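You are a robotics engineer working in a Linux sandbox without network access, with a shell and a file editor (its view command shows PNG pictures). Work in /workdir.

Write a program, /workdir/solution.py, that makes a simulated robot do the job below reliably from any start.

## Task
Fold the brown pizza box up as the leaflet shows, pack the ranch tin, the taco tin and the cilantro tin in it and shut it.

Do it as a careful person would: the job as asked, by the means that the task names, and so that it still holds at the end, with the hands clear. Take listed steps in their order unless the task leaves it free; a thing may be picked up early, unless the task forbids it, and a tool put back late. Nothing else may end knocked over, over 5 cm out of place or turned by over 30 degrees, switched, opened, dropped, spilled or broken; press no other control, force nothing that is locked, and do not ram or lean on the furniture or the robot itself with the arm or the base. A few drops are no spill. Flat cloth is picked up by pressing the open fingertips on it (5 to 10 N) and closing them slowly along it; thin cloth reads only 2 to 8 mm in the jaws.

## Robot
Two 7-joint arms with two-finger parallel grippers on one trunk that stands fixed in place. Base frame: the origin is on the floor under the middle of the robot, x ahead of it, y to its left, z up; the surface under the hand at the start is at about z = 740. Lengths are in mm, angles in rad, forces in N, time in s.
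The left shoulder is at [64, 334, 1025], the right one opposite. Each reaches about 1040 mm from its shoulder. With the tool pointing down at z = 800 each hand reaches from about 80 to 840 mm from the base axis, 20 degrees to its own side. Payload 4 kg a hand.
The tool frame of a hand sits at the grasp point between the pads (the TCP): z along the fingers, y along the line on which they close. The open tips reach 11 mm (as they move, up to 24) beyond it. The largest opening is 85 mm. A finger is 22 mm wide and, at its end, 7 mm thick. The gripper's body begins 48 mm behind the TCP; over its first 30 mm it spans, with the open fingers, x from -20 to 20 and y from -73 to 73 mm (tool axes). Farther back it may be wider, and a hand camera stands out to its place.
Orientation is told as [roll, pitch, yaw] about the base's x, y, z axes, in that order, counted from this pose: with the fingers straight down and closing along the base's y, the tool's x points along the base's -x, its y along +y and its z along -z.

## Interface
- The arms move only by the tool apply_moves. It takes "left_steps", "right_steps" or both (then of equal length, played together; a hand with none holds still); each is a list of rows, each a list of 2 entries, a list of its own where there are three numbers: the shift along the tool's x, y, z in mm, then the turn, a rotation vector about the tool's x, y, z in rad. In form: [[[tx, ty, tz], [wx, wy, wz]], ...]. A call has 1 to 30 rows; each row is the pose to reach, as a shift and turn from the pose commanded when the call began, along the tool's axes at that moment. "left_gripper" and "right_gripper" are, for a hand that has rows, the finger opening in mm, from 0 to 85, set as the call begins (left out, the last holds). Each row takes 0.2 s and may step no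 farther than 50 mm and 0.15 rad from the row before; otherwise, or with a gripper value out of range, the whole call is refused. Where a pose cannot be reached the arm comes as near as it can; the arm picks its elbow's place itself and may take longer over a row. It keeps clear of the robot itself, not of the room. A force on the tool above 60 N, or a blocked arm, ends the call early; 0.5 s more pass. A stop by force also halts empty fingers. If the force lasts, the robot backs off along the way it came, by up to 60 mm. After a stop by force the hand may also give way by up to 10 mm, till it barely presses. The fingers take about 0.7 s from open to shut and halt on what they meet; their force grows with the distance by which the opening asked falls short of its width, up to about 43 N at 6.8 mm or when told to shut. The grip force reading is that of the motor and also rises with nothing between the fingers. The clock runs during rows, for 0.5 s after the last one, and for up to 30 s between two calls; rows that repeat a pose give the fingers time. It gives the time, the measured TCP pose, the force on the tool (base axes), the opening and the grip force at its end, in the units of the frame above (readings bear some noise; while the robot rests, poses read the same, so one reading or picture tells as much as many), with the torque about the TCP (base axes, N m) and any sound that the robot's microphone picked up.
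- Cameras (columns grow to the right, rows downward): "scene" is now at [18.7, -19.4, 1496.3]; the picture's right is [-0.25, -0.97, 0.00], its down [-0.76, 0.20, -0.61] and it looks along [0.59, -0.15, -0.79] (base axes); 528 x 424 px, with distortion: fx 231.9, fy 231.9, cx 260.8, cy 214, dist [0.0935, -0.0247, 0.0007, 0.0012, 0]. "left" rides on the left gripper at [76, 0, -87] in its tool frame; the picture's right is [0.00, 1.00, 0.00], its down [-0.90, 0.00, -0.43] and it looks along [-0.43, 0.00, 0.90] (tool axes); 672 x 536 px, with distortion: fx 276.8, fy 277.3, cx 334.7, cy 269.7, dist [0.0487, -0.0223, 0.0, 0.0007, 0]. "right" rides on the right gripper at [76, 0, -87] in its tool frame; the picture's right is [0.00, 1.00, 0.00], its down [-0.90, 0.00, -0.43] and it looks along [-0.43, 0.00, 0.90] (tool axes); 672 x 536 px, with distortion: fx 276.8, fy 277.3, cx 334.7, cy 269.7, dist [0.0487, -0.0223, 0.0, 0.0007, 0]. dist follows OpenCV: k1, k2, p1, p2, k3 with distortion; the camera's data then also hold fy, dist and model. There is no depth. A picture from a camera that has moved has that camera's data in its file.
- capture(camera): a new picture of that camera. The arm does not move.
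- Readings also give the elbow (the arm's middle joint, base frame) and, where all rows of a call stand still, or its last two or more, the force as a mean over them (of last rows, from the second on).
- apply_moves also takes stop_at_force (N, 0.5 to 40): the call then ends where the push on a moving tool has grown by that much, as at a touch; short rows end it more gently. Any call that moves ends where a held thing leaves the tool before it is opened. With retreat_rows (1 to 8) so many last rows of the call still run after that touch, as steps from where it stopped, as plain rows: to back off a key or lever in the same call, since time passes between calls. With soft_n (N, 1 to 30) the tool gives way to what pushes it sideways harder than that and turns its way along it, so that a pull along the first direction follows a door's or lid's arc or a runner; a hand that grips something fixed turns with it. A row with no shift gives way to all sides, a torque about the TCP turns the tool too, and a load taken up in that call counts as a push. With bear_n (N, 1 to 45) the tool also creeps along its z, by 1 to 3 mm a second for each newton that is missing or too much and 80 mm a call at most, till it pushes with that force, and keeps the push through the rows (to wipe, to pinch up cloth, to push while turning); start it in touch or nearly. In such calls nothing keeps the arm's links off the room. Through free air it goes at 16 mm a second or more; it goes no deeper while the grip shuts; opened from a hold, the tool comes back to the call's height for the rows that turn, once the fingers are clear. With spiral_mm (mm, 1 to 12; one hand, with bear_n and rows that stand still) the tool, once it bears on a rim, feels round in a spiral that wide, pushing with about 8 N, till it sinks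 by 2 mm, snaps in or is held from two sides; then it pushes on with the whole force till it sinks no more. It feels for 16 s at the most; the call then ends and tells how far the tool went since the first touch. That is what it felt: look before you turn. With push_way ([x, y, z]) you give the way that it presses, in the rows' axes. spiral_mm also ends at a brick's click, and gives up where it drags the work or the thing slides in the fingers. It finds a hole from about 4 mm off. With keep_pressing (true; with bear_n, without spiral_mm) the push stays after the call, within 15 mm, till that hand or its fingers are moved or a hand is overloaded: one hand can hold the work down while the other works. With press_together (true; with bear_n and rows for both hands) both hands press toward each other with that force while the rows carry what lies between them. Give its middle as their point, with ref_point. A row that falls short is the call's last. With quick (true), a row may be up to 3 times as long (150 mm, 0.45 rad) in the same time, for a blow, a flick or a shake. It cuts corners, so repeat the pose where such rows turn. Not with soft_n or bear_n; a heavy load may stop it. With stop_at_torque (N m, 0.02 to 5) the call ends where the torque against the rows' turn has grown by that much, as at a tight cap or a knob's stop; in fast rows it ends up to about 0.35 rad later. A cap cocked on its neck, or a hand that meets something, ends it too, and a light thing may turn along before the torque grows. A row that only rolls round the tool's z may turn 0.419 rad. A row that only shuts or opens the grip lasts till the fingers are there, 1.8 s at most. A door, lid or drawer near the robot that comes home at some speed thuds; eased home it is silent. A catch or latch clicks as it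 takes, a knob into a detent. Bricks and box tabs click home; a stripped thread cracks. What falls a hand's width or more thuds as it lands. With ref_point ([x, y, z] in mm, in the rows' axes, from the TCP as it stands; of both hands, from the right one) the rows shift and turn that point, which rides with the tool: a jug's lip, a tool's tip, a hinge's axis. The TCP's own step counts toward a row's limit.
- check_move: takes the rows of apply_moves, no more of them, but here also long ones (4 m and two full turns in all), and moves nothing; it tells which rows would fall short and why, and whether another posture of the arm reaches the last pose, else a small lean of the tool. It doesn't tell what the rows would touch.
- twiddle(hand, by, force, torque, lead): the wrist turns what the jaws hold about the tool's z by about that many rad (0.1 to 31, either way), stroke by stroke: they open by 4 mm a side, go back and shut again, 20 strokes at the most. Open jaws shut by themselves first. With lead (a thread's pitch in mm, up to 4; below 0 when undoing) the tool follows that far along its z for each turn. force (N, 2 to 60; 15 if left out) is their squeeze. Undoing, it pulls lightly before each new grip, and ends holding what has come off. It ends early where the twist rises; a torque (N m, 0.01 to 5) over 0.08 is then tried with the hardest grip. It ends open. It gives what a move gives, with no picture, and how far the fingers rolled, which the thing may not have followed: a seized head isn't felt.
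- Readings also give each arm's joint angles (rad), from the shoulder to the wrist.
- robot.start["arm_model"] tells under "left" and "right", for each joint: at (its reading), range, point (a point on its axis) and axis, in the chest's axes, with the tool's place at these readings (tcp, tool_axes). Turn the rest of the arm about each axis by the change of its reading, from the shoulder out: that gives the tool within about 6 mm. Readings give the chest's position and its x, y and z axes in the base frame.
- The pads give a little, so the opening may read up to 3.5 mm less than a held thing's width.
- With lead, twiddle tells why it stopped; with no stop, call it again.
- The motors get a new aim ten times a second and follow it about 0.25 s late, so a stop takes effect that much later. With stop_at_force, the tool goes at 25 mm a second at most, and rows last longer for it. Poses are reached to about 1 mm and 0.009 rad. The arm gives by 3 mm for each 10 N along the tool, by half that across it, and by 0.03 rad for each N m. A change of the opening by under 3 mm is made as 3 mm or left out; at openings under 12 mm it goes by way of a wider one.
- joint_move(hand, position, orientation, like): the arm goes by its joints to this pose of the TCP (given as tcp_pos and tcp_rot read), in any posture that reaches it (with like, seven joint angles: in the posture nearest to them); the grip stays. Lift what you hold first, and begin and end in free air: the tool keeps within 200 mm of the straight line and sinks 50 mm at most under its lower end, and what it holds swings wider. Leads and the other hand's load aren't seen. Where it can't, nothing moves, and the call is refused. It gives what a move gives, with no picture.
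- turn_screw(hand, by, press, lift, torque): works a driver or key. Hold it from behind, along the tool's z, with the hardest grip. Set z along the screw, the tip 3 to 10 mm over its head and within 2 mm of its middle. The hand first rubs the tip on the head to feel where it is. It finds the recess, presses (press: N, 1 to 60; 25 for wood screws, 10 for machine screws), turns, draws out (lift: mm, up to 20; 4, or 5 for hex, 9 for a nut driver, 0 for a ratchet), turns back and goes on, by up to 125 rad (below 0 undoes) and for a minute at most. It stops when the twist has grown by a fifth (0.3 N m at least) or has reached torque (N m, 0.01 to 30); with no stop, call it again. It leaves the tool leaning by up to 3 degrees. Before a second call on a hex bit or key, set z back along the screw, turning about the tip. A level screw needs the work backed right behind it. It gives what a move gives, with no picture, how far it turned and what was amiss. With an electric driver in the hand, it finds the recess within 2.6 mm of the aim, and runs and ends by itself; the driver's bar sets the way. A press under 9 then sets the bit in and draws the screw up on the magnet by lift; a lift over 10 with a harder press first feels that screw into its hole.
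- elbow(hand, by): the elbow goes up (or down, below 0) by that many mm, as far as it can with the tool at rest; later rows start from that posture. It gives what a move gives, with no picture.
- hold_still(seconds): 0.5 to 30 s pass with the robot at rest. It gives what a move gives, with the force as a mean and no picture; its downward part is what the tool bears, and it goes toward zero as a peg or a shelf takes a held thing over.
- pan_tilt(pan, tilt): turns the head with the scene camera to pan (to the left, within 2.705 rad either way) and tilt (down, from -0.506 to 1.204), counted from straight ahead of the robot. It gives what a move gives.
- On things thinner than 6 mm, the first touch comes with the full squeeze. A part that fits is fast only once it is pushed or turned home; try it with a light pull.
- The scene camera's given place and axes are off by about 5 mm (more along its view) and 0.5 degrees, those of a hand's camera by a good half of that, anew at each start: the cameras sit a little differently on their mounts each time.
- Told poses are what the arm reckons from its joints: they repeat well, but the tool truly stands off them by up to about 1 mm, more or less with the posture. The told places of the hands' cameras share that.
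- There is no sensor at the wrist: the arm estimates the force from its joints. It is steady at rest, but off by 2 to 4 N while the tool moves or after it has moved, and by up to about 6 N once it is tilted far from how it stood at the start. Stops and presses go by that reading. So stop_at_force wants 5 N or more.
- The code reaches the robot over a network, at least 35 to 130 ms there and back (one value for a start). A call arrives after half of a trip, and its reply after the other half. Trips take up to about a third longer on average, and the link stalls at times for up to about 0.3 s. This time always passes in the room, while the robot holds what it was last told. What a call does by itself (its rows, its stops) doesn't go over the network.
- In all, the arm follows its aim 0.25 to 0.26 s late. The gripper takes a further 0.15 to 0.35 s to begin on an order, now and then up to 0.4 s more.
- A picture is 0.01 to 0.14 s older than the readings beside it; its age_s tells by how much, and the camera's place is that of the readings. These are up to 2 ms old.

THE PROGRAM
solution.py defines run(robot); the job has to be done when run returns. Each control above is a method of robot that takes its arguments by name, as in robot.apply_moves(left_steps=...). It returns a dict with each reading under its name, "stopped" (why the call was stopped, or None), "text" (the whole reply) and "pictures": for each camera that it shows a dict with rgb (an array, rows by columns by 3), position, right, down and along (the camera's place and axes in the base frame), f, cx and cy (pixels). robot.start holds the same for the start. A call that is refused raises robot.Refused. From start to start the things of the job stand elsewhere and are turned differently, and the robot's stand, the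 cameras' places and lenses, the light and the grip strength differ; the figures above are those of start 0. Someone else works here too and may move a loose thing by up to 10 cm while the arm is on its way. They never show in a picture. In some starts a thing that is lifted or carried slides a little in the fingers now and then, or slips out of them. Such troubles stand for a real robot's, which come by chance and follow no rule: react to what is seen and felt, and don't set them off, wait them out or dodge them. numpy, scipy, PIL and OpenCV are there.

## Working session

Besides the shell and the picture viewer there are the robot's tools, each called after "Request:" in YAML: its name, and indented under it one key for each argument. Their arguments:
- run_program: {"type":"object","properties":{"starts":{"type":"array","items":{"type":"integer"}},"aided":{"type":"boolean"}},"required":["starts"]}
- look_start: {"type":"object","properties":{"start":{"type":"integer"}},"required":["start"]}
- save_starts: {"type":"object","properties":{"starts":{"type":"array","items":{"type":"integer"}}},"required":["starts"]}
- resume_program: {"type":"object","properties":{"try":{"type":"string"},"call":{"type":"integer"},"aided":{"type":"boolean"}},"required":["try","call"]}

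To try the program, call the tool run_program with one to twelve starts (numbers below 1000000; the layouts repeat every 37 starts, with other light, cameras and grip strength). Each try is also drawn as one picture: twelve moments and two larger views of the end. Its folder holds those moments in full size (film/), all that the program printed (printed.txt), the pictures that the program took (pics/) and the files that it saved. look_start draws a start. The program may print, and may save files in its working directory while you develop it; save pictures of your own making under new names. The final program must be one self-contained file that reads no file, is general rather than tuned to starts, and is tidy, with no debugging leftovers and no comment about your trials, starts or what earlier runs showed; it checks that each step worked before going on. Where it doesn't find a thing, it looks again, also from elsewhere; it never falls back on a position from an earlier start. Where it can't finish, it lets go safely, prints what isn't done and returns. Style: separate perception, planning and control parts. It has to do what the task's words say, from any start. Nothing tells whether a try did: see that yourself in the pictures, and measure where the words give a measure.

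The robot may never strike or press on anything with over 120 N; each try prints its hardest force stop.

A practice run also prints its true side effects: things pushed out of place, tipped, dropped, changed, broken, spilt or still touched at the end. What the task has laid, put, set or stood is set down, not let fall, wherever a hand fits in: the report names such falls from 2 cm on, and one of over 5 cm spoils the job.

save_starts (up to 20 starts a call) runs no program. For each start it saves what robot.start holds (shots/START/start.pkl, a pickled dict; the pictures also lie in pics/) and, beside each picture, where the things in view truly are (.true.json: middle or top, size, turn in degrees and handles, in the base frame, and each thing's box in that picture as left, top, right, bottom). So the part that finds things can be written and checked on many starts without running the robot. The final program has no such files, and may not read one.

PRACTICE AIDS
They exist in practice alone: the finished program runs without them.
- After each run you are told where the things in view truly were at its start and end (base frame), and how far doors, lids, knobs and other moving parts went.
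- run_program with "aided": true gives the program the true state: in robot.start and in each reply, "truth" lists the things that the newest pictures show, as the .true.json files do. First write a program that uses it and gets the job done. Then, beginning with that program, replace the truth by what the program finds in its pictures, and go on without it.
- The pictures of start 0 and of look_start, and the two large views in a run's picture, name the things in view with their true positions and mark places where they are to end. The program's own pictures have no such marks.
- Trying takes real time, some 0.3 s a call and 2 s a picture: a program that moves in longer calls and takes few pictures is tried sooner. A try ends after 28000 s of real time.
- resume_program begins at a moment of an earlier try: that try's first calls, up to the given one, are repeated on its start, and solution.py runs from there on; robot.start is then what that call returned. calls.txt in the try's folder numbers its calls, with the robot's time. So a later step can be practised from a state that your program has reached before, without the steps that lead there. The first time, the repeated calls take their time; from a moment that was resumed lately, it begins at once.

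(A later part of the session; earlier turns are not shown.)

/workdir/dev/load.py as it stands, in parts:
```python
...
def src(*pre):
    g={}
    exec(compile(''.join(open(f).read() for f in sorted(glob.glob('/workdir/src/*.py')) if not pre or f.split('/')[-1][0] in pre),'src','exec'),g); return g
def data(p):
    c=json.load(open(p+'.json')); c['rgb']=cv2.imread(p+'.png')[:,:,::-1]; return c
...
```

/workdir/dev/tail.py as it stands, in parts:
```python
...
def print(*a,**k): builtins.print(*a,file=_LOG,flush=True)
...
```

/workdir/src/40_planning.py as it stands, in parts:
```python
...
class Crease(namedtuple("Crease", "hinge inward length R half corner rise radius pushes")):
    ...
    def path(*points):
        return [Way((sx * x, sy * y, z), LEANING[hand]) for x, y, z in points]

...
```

```bash
cd /workdir; grep -B1 "s[0-9]$\|s1[0-4]$" runs/068_start32/log.txt | grep -A1 capture | cut -c1-100; ls runs/068_start32/pics | grep png | tr '\n' ' '; grep -n capture runs/068_start32/calls.txt | head -30 | tr '\n' ';'; cat dev/load.py
```

```text
32 0.0 look<look capture
    fit (587.6,-25.7,-0.3) err(1.4,-1.1,0.1) q0.52 s7
--
54 0.0 look<look capture
    fit (586.2,-26.1,-0.1) err(0.1,-2.0,0.9) q0.39 s3
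--
87 0.0 look<look capture
    fit (586.8,-22.5,-0.1) err(-0.5,2.2,-0.1) q0.72 s14
--
103 0.0 look<look capture
    fit (589.8,-24.4,-0.5) err(2.5,0.1,-0.5) q0.75 s14
000_left.png 000_right.png 000_scene.png 008_left.png 010_left.png 014_left.png 019_right.png 022_right.png 026_right.png 031_right.png 039_right.png 042_right.png 044_right.png 067_right.png 070_right.png 089_right.png 093_left.png 109_left.png 111_right.png 128_right.png 155_right.png 159_right.png 173_left.png 180_left.png 222_left.png 224_right.png 237_left.png 242_right.png 244_right.png 252_right.png 261_right.png 265_right.png 267_right.png 274_right.png 283_right.png 288_right.png 290_right.png 293_right.png 300_right.png 310_right.png 313_right.png 337_right.png 6:6 23.8 s capture;8:8 28.0 s capture;11:11 32.6 s capture;15:15 38.9 s capture;18:18 43.8 s capture;21:21 49.3 s capture;25:25 55.2 s capture;32:32 63.4 s capture;34:34 66.1 s capture;36:36 67.8 s capture;54:54 99.5 s capture;56:56 101.3 s capture;71:71 130.5 s capture;75:75 134.9 s capture;87:87 163.7 s capture;89:89 165.7 s capture;103:103 203.8 s capture;127:127 252.9 s capture;130:130 258.3 s capture;143:143 285.6 s capture;149:149 297.0 s capture;186:186 381.4 s capture;188:188 382.5 s capture;200:200 408.1 s capture;205:205 418.8 s capture;207:207 420.6 s capture;214:214 431.3 s capture;222:222 448.6 s capture;226:226 458.9 s capture;228:228 460.5 s capture;import json,glob,cv2,numpy as np,time,pickle
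def src(*pre):
    g={}
    exec(compile(''.join(open(f).read() for f in sorted(glob.glob('/workdir/src/*.py')) if not pre or f.split('/')[-1][0] in pre),'src','exec'),g); return g
def data(p):
    c=json.load(open(p+'.json')); c['rgb']=cv2.imread(p+'.png')[:,:,::-1]; return c
POSES=json.load(open('/workdir/dev/poses.json'))
np.set_printoptions(suppress=True,precision=2,linewidth=200)
def draw(pic,marks,frame,M=None):
    im=np.clip(np.array(pic.data['rgb'])*1.5,0,255).astype(np.uint8)[:,:,::-1].copy()
    a=frame.world(marks.centre-marks.span*.3); b=frame.world(marks.centre+marks.span*.3)
    ua,va=pic.project(a); ub,vb=pic.project(b); st=M.strength()[0] if M else None
    for i in range(len(a)):
        if M and not M.seen[i]: continue
        if min(ua[i],ub[i])<-50: continue
        col=(0,int(255*min(1,st[i]*1.5)),int(255*(1-min(1,st[i]*1.5)))) if M else (255,0,0)
        cv2.line(im,(int(ua[i]*16),int(va[i]*16)),(int(ub[i]*16),int(vb[i]*16)),col,1,cv2.LINE_AA,4)
    return im
KEY=lambda n:n.replace('far','right').replace('near','left').replace('wing','lid wing').replace('flap','lid flap')
def looks(run):
    """(picture path, call number, fit record) for each capture of a run"""
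    caps=[int(l.split()[0]) for l in open(run+'/calls.txt') if 'capture' in l]
    pics=[p[:-4] for p in sorted(glob.glob(run+'/pics/*.png')) if not p.split('/')[-1].startswith('000')]
    recs={}
    for l in open(run+'/fits.jsonl'):
        r=json.loads(l); recs.setdefault(r['n'],r)
    return [(p,n,recs[n]) for p,n in zip(pics[::-1],caps[::-1]) if n in recs][::-1]
def true_angles(g,r): return {n:r['true'][KEY(n)] for n in g['PANELS'] if KEY(n) in r['true']}
```

```bash
cd /workdir; python3 - <<'E'
import sys; sys.path.insert(0,'dev')
from load import *
g=src('1','2','3')
ims=[]
for n in ('039_right','067_right','128_right'):
    d=data('runs/068_start32/pics/'+n); p=g['Picture'](d)
    im=d['rgb'][:,:,::-1].copy()
    t=cv2.GaussianBlur(p.layers[...,1],(0,0),2)
    tv=cv2.applyColorMap(np.clip(t*300,0,255).astype(np.uint8),cv2.COLORMAP_JET); tv[p.layers[...,2]<0.5]//=3
    ims.append(np.vstack([im,tv])); print(n,d['rgb'][490:530,290:380].mean((0,1)), np.percentile(t[100:250,250:420],[5,50,95]))
cv2.imwrite('/tmp/a.png',cv2.resize(np.hstack(ims),None,fx=.7,fy=.7,interpolation=cv2.INTER_AREA))
E
```

```text
039_right [18.04 15.85 12.05] [0.16 0.18 0.2 ]
067_right [15.29 13.33  9.88] [0.16 0.19 0.25]
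128_right [16.78 14.71 11.22] [0.18 0.21 0.41]
```

View /tmp/a.png

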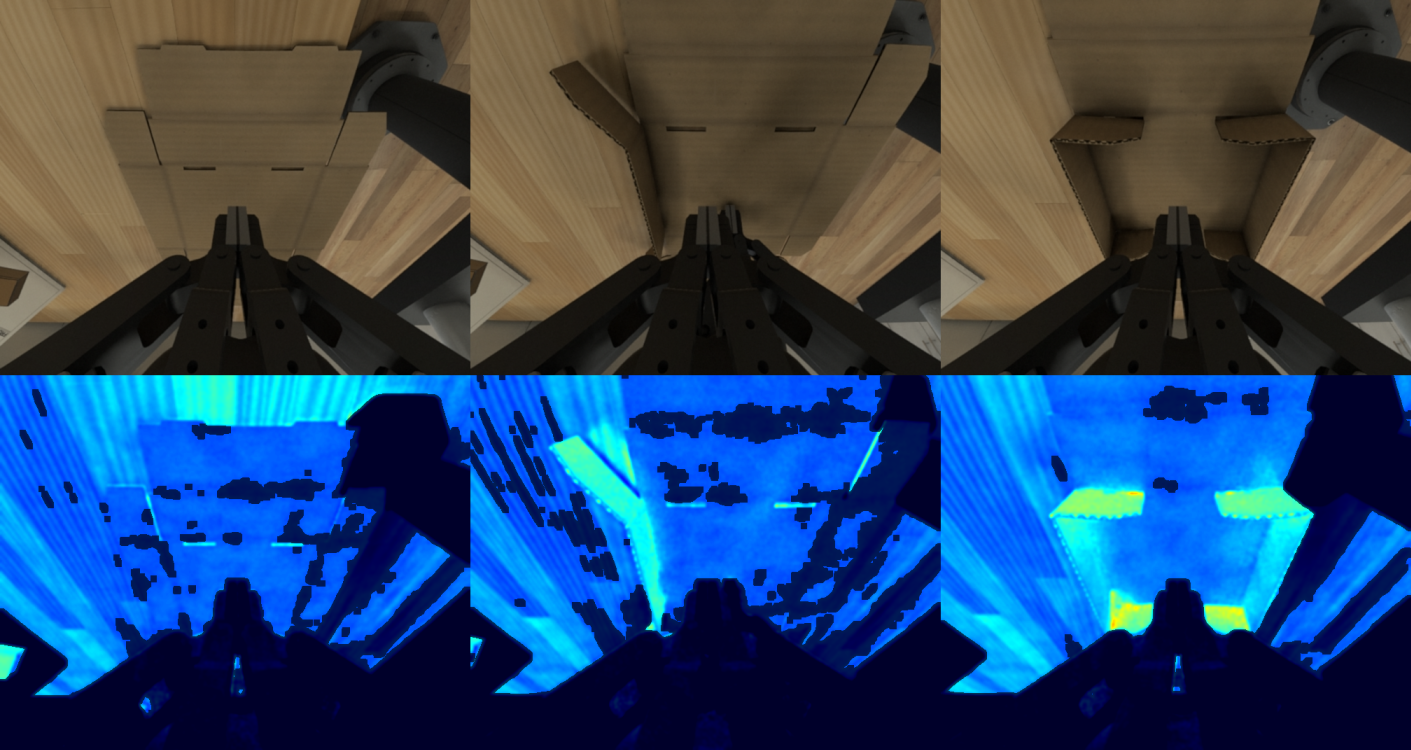

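```bash
cd /workdir && ls && wc -l src/* && cat build && cat src/10_geometry* src/20_model*
```

```text
L
L2
S
S2
__pycache__
build
dev
mk
pics
runs
shots
solution.py
src
start0
v
   79 src/10_geometry.py
   81 src/20_model.py
  267 src/30_perception.py
   41 src/32_folds.py
  104 src/34_table.py
  310 src/40_planning.py
  283 src/50_control.py
  533 src/60_job.py
 1698 total
#!/bin/bash
# ./build            final program
# ./build dev [first last [statefile]] [< extra code]
cd /workdir; cat src/*.py > solution.py
if [ "$1" = dev ]; then
  cat dev/tail.py >> solution.py
  echo "FIRST,LAST=${2:-0},${3:-99}" >> solution.py
  if [ -n "$4" ]; then python3 -c "import json,sys;print('STATE=',repr(json.load(open('$4'))))" >> solution.py; fi
  if [ -n "$X" ]; then cat $X >> solution.py; fi
fi
python3 -m py_compile solution.py; date
"""Fold a pizza box from its flat blank, pack three seasoning tins in it and shut it.

Parts: geometry, the model of the box, perception, planning, control, and the job.
Lengths are in mm and forces in N; angles are in degrees unless said otherwise.
"""
import re
from collections import namedtuple
from functools import partial

import cv2
import numpy as np
from scipy.ndimage import gaussian_filter1d
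from scipy.spatial.transform import Rotation

# ======================================================================================
# Geometry
# ======================================================================================

DEG = np.pi / 180
EX, EY, UP = np.eye(3)
TABLE_Z = 740.0
POINTING_DOWN = np.diag([-1.0, 1.0, -1.0])

Pose = namedtuple("Pose", "p R")


class Trouble(Exception):
    """A step could not be done."""


def vec(*values):
    return np.array(values, float)


def unit(v):
    return v / (np.linalg.norm(v, axis=-1, keepdims=True) + 1e-12)


def turn(axis, angle):
    return Rotation.from_rotvec(np.asarray(axis) * angle * DEG).as_matrix()


def tool_axes(spin, lean=0.0):
    """A tool pointing down, spun about the vertical, with its top then leant toward -y."""
    return turn(EX, lean) @ turn(UP, spin) @ POINTING_DOWN


class Frame:
    """A frame that stands on the table top."""

    def __init__(self, x, y, yaw):
        self.x, self.y, self.yaw = float(x), float(y), float(yaw)
        self.origin = vec(x, y, TABLE_Z)
        self.R = turn(UP, yaw)

    def world(self, points):
        return np.asarray(points, float) @ self.R.T + self.origin

    def local(self, points):
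        return (np.asarray(points, float) - self.origin) @ self.R

    def changed(self, dx, dy, dyaw=0.0):
        return Frame(self.x + dx, self.y + dy, self.yaw + dyaw)

    def apart(self, other):
        """About how far the box's panels lie apart in the two frames."""
        return np.hypot(self.x - other.x, self.y - other.y) + 200 * DEG * abs(self.yaw - other.yaw)

    def toward(self, other, share):
        return self.changed(*(share * vec(other.x - self.x, other.y - self.y, other.yaw - self.yaw)))

    def path_to(self, other, step):
        count = int(self.apart(other) / step) + 1
        return [self.toward(other, k / count) for k in range(1, count + 1)]


TABLE = Frame(0, 0, 0)


# ======================================================================================
# The box
#
# Box frame: the origin is under the middle of the bottom, y runs toward the lid and x away
# from the robot. The sign sx picks the far (+1) or the near (-1) one of two like panels.
# ======================================================================================

CARD = 3.0
SIDE_X, SIDE_LENGTH = 91.4, 49.6
WALL_Y, WALL_HEIGHT = 86.6, 49.0
FRONT_LENGTH = 104.1
LID_X, LID_LENGTH = 87.0, 162.8
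WING_LENGTH, FLAP_LENGTH = 41.0, 40.2
FLAP_Y = WALL_Y + WALL_HEIGHT + LID_LENGTH
RIM_Y, RIM_Z = -83.2, 52.0
TIN_RADIUS, TIN_HEIGHT, BOARD_HEIGHT = 26.0, 20.0, 8.0

# The outline is given as the blank lies flat, from one end of the hinge round to the other;
# "out" points from the hinge across the panel and "cuts" numbers the outline's free edges.
Panel = namedtuple("Panel", "parent out outline cuts")


def paired(name, sx):
    return ("far " if sx > 0 else "near ") + name


def pair(name):
    return [paired(name, 1), paired(name, -1)]


def make_panels():
    def across(half):
        return half + [(-x, y) for x, y in half[::-1]]

    panels = {
        "bottom": Panel(None, EY, across([(91.4, -86.6), (91.4, 86.6)]), ()),
        "front wall": Panel("bottom", -EY, across([(91.4, -86.6), (91.4, -135.6)]), (0, 2)),
        "wall top": Panel("front wall", -EY, across([(88.5, -135.6), (88.5, -142.3)]), ()),
        "inner wall": Panel("wall top", -EY, across([(88.5, -142.3), (85.5, -190.7)]), (0, 1, 2)),
        "back wall": Panel("bottom", EY, across([(91.4, 86.6), (91.4, 135.7)]), (0, 2)),
        "lid": Panel("back wall", EY, across([(87, 135.7), (87, 298.5)]), ()),
        "flap": Panel("lid", EY, across([(81, 298.5), (70, 338.7)]), (0, 1, 2)),
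    }
    for sx in (1, -1):
        side = paired("side", sx)
        for name, parent, out, outline, cuts in (
            ("side", "bottom", sx * EX, [(91.4, -83.2), (141, -83.2), (141, 83.2), (91.4, 83.2)], (1,)),
            ("front ear", side, -EY,
             [(94.5, -83.2), (94.5, -143.5), (129.5, -143.5), (139.5, -122), (139.5, -83.2)], (1, 2, 3)),
            ("back ear", side, EY,
             [(94.5, 83.2), (94.5, 139), (129.5, 139), (139.5, 119), (139.5, 83.2)], (1, 2, 3)),
            ("wing", "lid", sx * EX,
             [(87, 140), (104, 153), (128, 186), (128, 275), (87, 291)], (1, 2, 3)),
        ):
            panels[paired(name, sx)] = Panel(parent, out, [(sx * x, y) for x, y in outline], cuts)
    return panels


PANELS = make_panels()


def panel_placements(angles):
    """For each panel the (R, t) that takes its flat points to the box frame at these fold angles."""
    placed = {"bottom": (np.eye(3), np.zeros(3))}
    for name, panel in PANELS.items():
        if panel.parent:
            R, t = placed[panel.parent]
            hinge = vec(*panel.outline[0], CARD / 2)
            fold = turn(np.cross(panel.out, UP), angles.get(name, 0.0))
            placed[name] = (R @ fold, t + R @ (hinge - fold @ hinge))
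    return placed


def lies_flat(name, angles):
    return name is None or (abs(angles.get(name, 0.0)) < 8 and lies_flat(PANELS[name].parent, angles))


def hangs_from(name, root):
    return name is not None and (name == root or hangs_from(PANELS[name].parent, root))
```

```bash
cd /workdir && cat src/30_perception* src/32_folds*
```

```text
# ======================================================================================
# Perception
# ======================================================================================

CREASE, OUTLINE, EDGE = range(3)
BRIGHT, TINT, CLEAR = range(3)
GREY_TINT = 0.17
MOUNT_SPREAD = vec(3, 3, 3, 0.006, 0.006, 0.006)


class Picture:
    """A picture as log brightness and brown tint, with the camera that took it.

    A mount is a correction of the told camera: a shift, and a turn in rad, in its own axes.
    """

    def __init__(self, data, mount=None, on_hand=True):
        self.data = data
        self.mount = np.zeros(6) if mount is None else mount
        rgb = np.asarray(data["rgb"], np.float32) + 4
        grey = rgb[490:530, 290:380].mean((0, 1)) if on_hand else np.ones(3, np.float32)
        self.colour = np.log(rgb * (grey.mean() / grey))
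        tint = self.colour[..., 0] - self.colour[..., 2]
        foreign = (cv2.GaussianBlur(tint, (0, 0), 2) < GREY_TINT).astype(np.uint8)
        foreign = cv2.dilate(cv2.erode(foreign, np.ones((5, 5))), np.ones((9, 9)))
        self.layers = np.dstack([self.colour.mean(2), tint, 1 - foreign]).astype(np.float32)

    def camera(self, mount=None):
        """The camera's place, and its axes as rows."""
        mount = self.mount if mount is None else mount
        told = np.array([self.data[k] for k in ("right", "down", "along")], float)
        axes = Rotation.from_rotvec(mount[3:]).as_matrix().T @ told
        return np.array(self.data["position"], float) + mount[:3] @ told, axes

    def project(self, points):
        place, axes = self.camera()
        x, y, z = np.moveaxis((points - place) @ axes.T, -1, 0)
        x, y = x / np.maximum(z, 1), y / np.maximum(z, 1)
        k1, k2, p1, p2, k3 = self.data.get("dist", np.zeros(5))
        r2 = np.minimum(x * x + y * y, 3.0)
        gain = 1 + r2 * (k1 + r2 * (k2 + r2 * k3))
        u = x * gain + 2 * p1 * x * y + p2 * (r2 + 2 * x * x)
        v = y * gain + 2 * p2 * x * y + p1 * (r2 + 2 * y * y)
        u = np.where((z > 1) & (r2 < 3), u * self.data["f"] + self.data["cx"], -100)
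        v = np.where((z > 1) & (r2 < 3), v * self.data.get("fy", self.data["f"]) + self.data["cy"], -100)
        return u.astype(np.float32), v.astype(np.float32)

    def sample(self, points, image=None):
        """The image's values where these points show; outside the picture they are zero."""
        u, v = self.project(points.reshape(len(points), -1, 3))
        values = cv2.remap(self.layers if image is None else image, u, v, cv2.INTER_LINEAR)
        return values.reshape(*points.shape[:-1], -1)

    def top_view(self, xs, ys, height, image=None):
        """The picture laid on a level plane above the table; rows go with xs, columns with ys."""
        x, y = np.meshgrid(xs, ys, indexing="ij")
        return self.sample(np.dstack([x, y, np.full(x.shape, TABLE_Z + height)]), image)


class Marks:
    """The lines that show on the box at given fold angles, cut into short pieces."""

    PIECE = 22.0

    def __init__(self, angles, wanted=lambda name: True, hinges=True):
        self.placed = panel_placements(angles)
        rows = []
        for name, kind, a, b, outward in self.lines(angles, hinges):
            if wanted(name):
                R, t = self.placed[name]
                count = max(1, round(np.linalg.norm(b - a) / self.PIECE))
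                for i in range(count):
                    rows.append((R @ (a + (b - a) * (i + 0.5) / count) + t, R @ (b - a) / count,
                                 R @ outward, kind, name))
        self.centre, self.span, self.outward, self.kind, self.panel = map(np.array, zip(*rows))

    @staticmethod
    def lines(angles, hinges):
        for name, panel in PANELS.items():
            flat = lies_flat(name, angles)
            corners = np.array([(x, y, CARD if flat else CARD / 2) for x, y in panel.outline])
            for i in panel.cuts:
                a, b = corners[i], corners[i + 1]
                outward = unit(np.cross(b - a, UP))
                outward *= np.sign(outward @ (a - corners.mean(0)))
                if flat and name in ("front wall", "back wall"):
                    if lies_flat(paired("side", a[0]), angles):
                        yield name, CREASE, a + 1.7 * outward, b + 1.7 * outward, outward
                        continue
                yield name, OUTLINE if flat else EDGE, a, b, outward
            if panel.parent and hinges:
                a, b = corners[0], corners[-1]
                if flat:
                    yield name, CREASE, a, b, panel.out
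                elif name == "wall top":
                    yield name, EDGE, a + vec(0, 1.5, -1.5), b + vec(0, 1.5, -1.5), panel.out
                    yield name, EDGE, a + vec(0, -8.2, -1.5), b + vec(0, -8.2, -1.5), panel.out
                elif abs(angles.get(name, 0.0)) > 30 and name != "inner wall":
                    yield name, EDGE, a, b, panel.out
        if lies_flat("front wall", angles):
            for sx in (1, -1):
                yield "bottom", CREASE, vec(sx * 33, -81.7, CARD), vec(sx * 69, -81.7, CARD), EY

    def hidden(self, eye):
        """Which pieces lie behind another panel, seen from this point of the box frame."""
        hidden = np.zeros(len(self.centre), bool)
        for name, (R, t) in self.placed.items():
            start, ends = R.T @ (eye - t), (self.centre - t) @ R
            share = (CARD / 2 - start[2]) / (ends[:, 2] - start[2] + 1e-9)
            hit = start + share[:, None] * (ends - start)
            corners = np.array(PANELS[name].outline, float)
            edges, to_hit = np.roll(corners, -1, 0) - corners, hit[:, None, :2] - corners
            sides = edges[:, 0] * to_hit[..., 1] - edges[:, 1] * to_hit[..., 0]
            inside = (sides > 0).all(1) | (sides < 0).all(1)
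            hidden |= inside & (share > 0) & (share < 1) & (np.abs(ends[:, 2] - CARD / 2) > 5)
        return hidden


class Match:
    """How strongly a picture shows each mark, at each offset across it."""

    STEP = 0.5

    def __init__(self, picture, marks, frame, reach=9.0):
        self.picture, self.marks = picture, marks
        self.offsets = np.arange(-reach, reach + 0.1, self.STEP)
        eye = picture.camera()[0]
        self.centre, span = frame.world(marks.centre), marks.span @ frame.R.T
        sideways = np.cross(unit(span), unit(self.centre - eye))
        self.across = unit(sideways)
        self.across *= np.where((self.across * (marks.outward @ frame.R.T)).sum(1) < 0, -1, 1)[:, None]
        margin = 10
        wide = np.arange(-reach - margin * self.STEP, reach + margin * self.STEP + 0.1, self.STEP)
        values = picture.sample(self.centre[:, None, None]
                                + span[:, None, None] * np.linspace(-0.45, 0.45, 14)[:, None, None]
                                + self.across[:, None, None] * wide[:, None])
        profile = values.mean(1)

        def slope(layer, width, order):
            steps = width / self.STEP
            smooth = gaussian_filter1d(profile[..., layer], steps, axis=1, mode="nearest")
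            for _ in range(order):
                smooth = np.gradient(smooth, axis=1) * steps
            return smooth[:, margin:-margin]

        responses = {
            CREASE: slope(BRIGHT, 1.7, 2) / 0.022,
            OUTLINE: slope(TINT, 1.7, 1) / 0.04,
            EDGE: np.maximum(slope(BRIGHT, 1.5, 2) / 0.08,
                             np.hypot(slope(BRIGHT, 1.2, 1) / 0.09, slope(TINT, 1.7, 1) / 0.08)),
        }
        self.response = np.tanh(np.choose(marks.kind[:, None], [responses[k] for k in range(3)]))
        self.seen = ((values[..., CLEAR].min(1)[:, np.abs(wide) < 7] > 0.5).all(1)
                     & (np.linalg.norm(sideways, axis=1) > 0.3) & ~marks.hidden(frame.local(eye)))
        self.response[~self.seen] = 0

    def strength(self, shifts=0.0, slack=1.5):
        """Each mark's best response near the given offset, and where that is."""
        near = np.exp(-0.5 * ((self.offsets - np.reshape(shifts, (-1, 1))) / slack) ** 2)
        weighted = self.response * near
        best = weighted.argmax(1)
        around = np.clip(best[:, None] + np.arange(-2, 3), 0, len(self.offsets) - 1)
        mass = np.maximum(np.take_along_axis(self.response, around, 1), 0) ** 4 + 1e-9
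        return np.maximum(weighted.max(1), 0), (self.offsets[around] * mass).sum(1) / mass.sum(1)

    def shifts(self, frame, mount):
        """How far across each mark would show in this frame and with this camera mount."""
        place, axes = self.picture.camera(mount)
        place0, axes0 = self.picture.camera()
        shown = (frame.world(self.marks.centre) - place) @ axes.T @ axes0 + place0
        return ((shown - self.centre) * self.across).sum(1)


Fit = namedtuple("Fit", "frame mount quality support")


def fit_box(pictures, angles, frame, wanted=lambda name: True, calibrate=False):
    """Refine the box's frame on the pictures and, if asked, the mount of their common camera."""
    marks = Marks(angles, wanted)
    spread = np.r_[6, 6, 2, MOUNT_SPREAD if calibrate else []]
    trust = np.tile(np.choose(marks.kind, [1.0, 0.4, 0.5]), len(pictures))
    for first in (True, False):
        matches = [Match(picture, marks, frame, 12 if first else 7) for picture in pictures]

        def shifts(change):
            moved = frame.changed(*change[:3])
            return [m.shifts(moved, m.picture.mount + (change[3:] if calibrate else 0)) for m in matches]

        slopes = np.array([np.concatenate(shifts(c)) for c in np.diag(spread)]).T
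        prior = np.r_[0, 0, 0, pictures[0].mount / MOUNT_SPREAD if calibrate else []]
        change = np.zeros(len(spread))
        if first and not calibrate:
            change = best_on_grid(matches, slopes)
        for slack in (5, 4, 3, 3) if first and calibrate else (2.5, 2, 1.5):
            expected = (slopes @ change).reshape(len(matches), -1)
            strength, found = np.hstack([m.strength(e, slack) for m, e in zip(matches, expected)])
            weighted = slopes.T * (strength ** 2 * trust)
            change = np.linalg.solve(weighted @ slopes + np.eye(len(spread)), weighted @ found - prior)
        change *= spread
        frame = frame.changed(*change[:3])
        if calibrate:
            for picture in pictures:
                picture.mount = picture.mount + change[3:]
    seen = sum(m.seen.sum() for m in matches)
    return Fit(frame, pictures[0].mount, strength.sum() / max(seen, 8), strength.sum())


def best_on_grid(matches, slopes):
    """The change of the frame, in units of its spread, at which the marks respond most."""
    response = gaussian_filter1d(np.vstack([m.response for m in matches]), 2, axis=1)
    grid = np.stack(np.meshgrid(*[np.linspace(-1.4, 1.4, 17)] * 3), -1).reshape(-1, 3)
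    index = np.round(grid @ slopes.T / Match.STEP).astype(int) + response.shape[1] // 2
    total = response[np.arange(len(response)), np.clip(index, 0, response.shape[1] - 1)].sum(1)
    return grid[(total - 0.5 * (grid ** 2).sum(1)).argmax()]


def search_box(picture, angles, around, reach, swing, wanted=lambda name: True):
    """The frames within reach and swing of a guess in which the box's level lines show best."""
    cell, extent = 2.5, 350.0
    marks = Marks(angles, wanted)
    level = np.abs(unit(marks.span)).max(1) > 0.995
    level &= (np.abs(marks.span[:, 2]) < 2) & ((marks.centre[:, 2] < 6) | (np.abs(marks.centre[:, 2] - 51) < 4))
    level &= ~marks.hidden(around.local(picture.camera()[0])) | all(abs(a) < 8 for a in angles.values())
    half, span = round((reach + extent) / cell), round(reach / cell)
    fine = np.arange(-2 * half, 2 * half + 1) * cell / 2
    tops = {}
    for high in set(marks.centre[level, 2] > 25):
        tops[high] = cv2.pyrDown(picture.top_view(around.x + fine, around.y + fine, 51 if high else CARD))
    found = []
    for yaw in around.yaw + np.arange(-swing, swing + 0.1, 1.5):
        spin = cv2.getRotationMatrix2D((half, half), -yaw, 1)
        turned = {high: cv2.warpAffine(top, spin, top.shape[:2]) for high, top in tops.items()}
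        maps, score = {}, np.zeros((2 * span + 1, 2 * span + 1), np.float32)
        for i in np.flatnonzero(level):
            axis = int(abs(marks.span[i, 0]) > abs(marks.span[i, 1]))
            key = (marks.centre[i, 2] > 25, axis, marks.kind[i])
            if key not in maps:
                maps[key] = line_map(turned[key[0]], axis, key[2])
            row, col = half - span + np.round(marks.centre[i, :2] / cell).astype(int)
            sign = np.sign(marks.outward[i, axis]) if marks.kind[i] == OUTLINE else 1
            score += sign * maps[key][row:row + 2 * span + 1, col:col + 2 * span + 1]
        row, col = np.unravel_index(score.argmax(), score.shape)
        shift = turn(UP, yaw) @ vec(row - span, col - span, 0) * cell
        found.append((score.max(), Frame(around.x + shift[0], around.y + shift[1], yaw)))
    return [frame for _, frame in sorted(found, key=lambda pair: -pair[0])[:3]]


def line_map(top, axis, kind):
    """The response of a top view to lines of one kind that run square to the given axis."""
    def shifted(image, by):
        return np.roll(image, -by, axis)

    smooth = cv2.blur(top, (9, 1) if axis == 0 else (1, 9))
    bright, tint = smooth[..., BRIGHT], smooth[..., TINT]
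    ridge = (shifted(bright, 2) + shifted(bright, -2)) / 2 - bright
    ridge -= np.abs(shifted(bright, 2) - shifted(bright, -2)) / 4
    step = (shifted(tint, 1) + shifted(tint, 2) - shifted(tint, -1) - shifted(tint, -2)) / 2
    if kind == CREASE:
        response = ridge / 0.04
    elif kind == OUTLINE:
        response = 0.7 * step / 0.1
    else:
        response = np.maximum(ridge, np.abs(shifted(bright, 1) - shifted(bright, -1))) / 0.2
    clear = cv2.erode(smooth[..., CLEAR], np.ones((5, 5))) > 0.95
    return np.where(clear, np.tanh(response), 0).astype(np.float32)


FLUTE_PITCH = 7.6


def flute_contrast(picture, frame, angles, name):
    """How strongly the flutes show along a panel's long cut edge, were it where these angles put it."""
    R, t = panel_placements(angles)[name]
    corners = np.array([(x, y, CARD / 2) for x, y in PANELS[name].outline])
    a, b = corners[np.abs(corners[:, 0]) == np.abs(corners[:, 0]).max()]
    along = np.arange(1, np.linalg.norm(b - a) - 1, FLUTE_PITCH / 8)
    bright = picture.sample(frame.world((a + unit(b - a) * along[:, None]) @ R.T + t)[None])[0, :, BRIGHT]
    window = np.convolve(np.ones(8), np.ones(24)) / 96
    return np.median(np.abs(np.convolve(bright * np.exp(2j * np.pi * along / FLUTE_PITCH), window, "valid")))


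def measure_by_flutes(picture, frame, angles, name):
    """The angle of a side, an ear or a wing; 0 if its cut edge shows at none."""
    candidates = np.arange(-60 if name.endswith(" ear") else 10, 126, 1.0)
    contrast = [flute_contrast(picture, frame, {**angles, name: angle}, name) for angle in candidates]
    contrast = gaussian_filter1d(contrast, 0.7)
    return float(candidates[contrast.argmax()]) if contrast.max() > max(0.04, 4 * np.median(contrast)) else 0.0


def measure_by_outline(picture, frame, angles, name, candidates):
    """The angle at which the free edges beyond a fold show; 0 unless clearly better than lying flat."""
    def strength(angle):
        marks = Marks({**angles, name: angle}, lambda panel: hangs_from(panel, name), hinges=False)
        match = Match(picture, marks, frame, reach=4)
        return match.strength(slack=2.5)[0].sum() / max(match.seen.sum(), 8)

    best = max(candidates, key=strength)
    return float(best) if strength(best) > max(strength(0), strength(4)) + 0.25 else 0.0


def measure_fold(picture, frame, angles, name):
    if name == "flap":
        return measure_by_outline(picture, frame, angles, name, range(40, 81, 2))
    if name == "back wall":
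        return measure_by_outline(picture, frame, angles, name, range(20, 56))
    return measure_by_flutes(picture, frame, angles, name)
```

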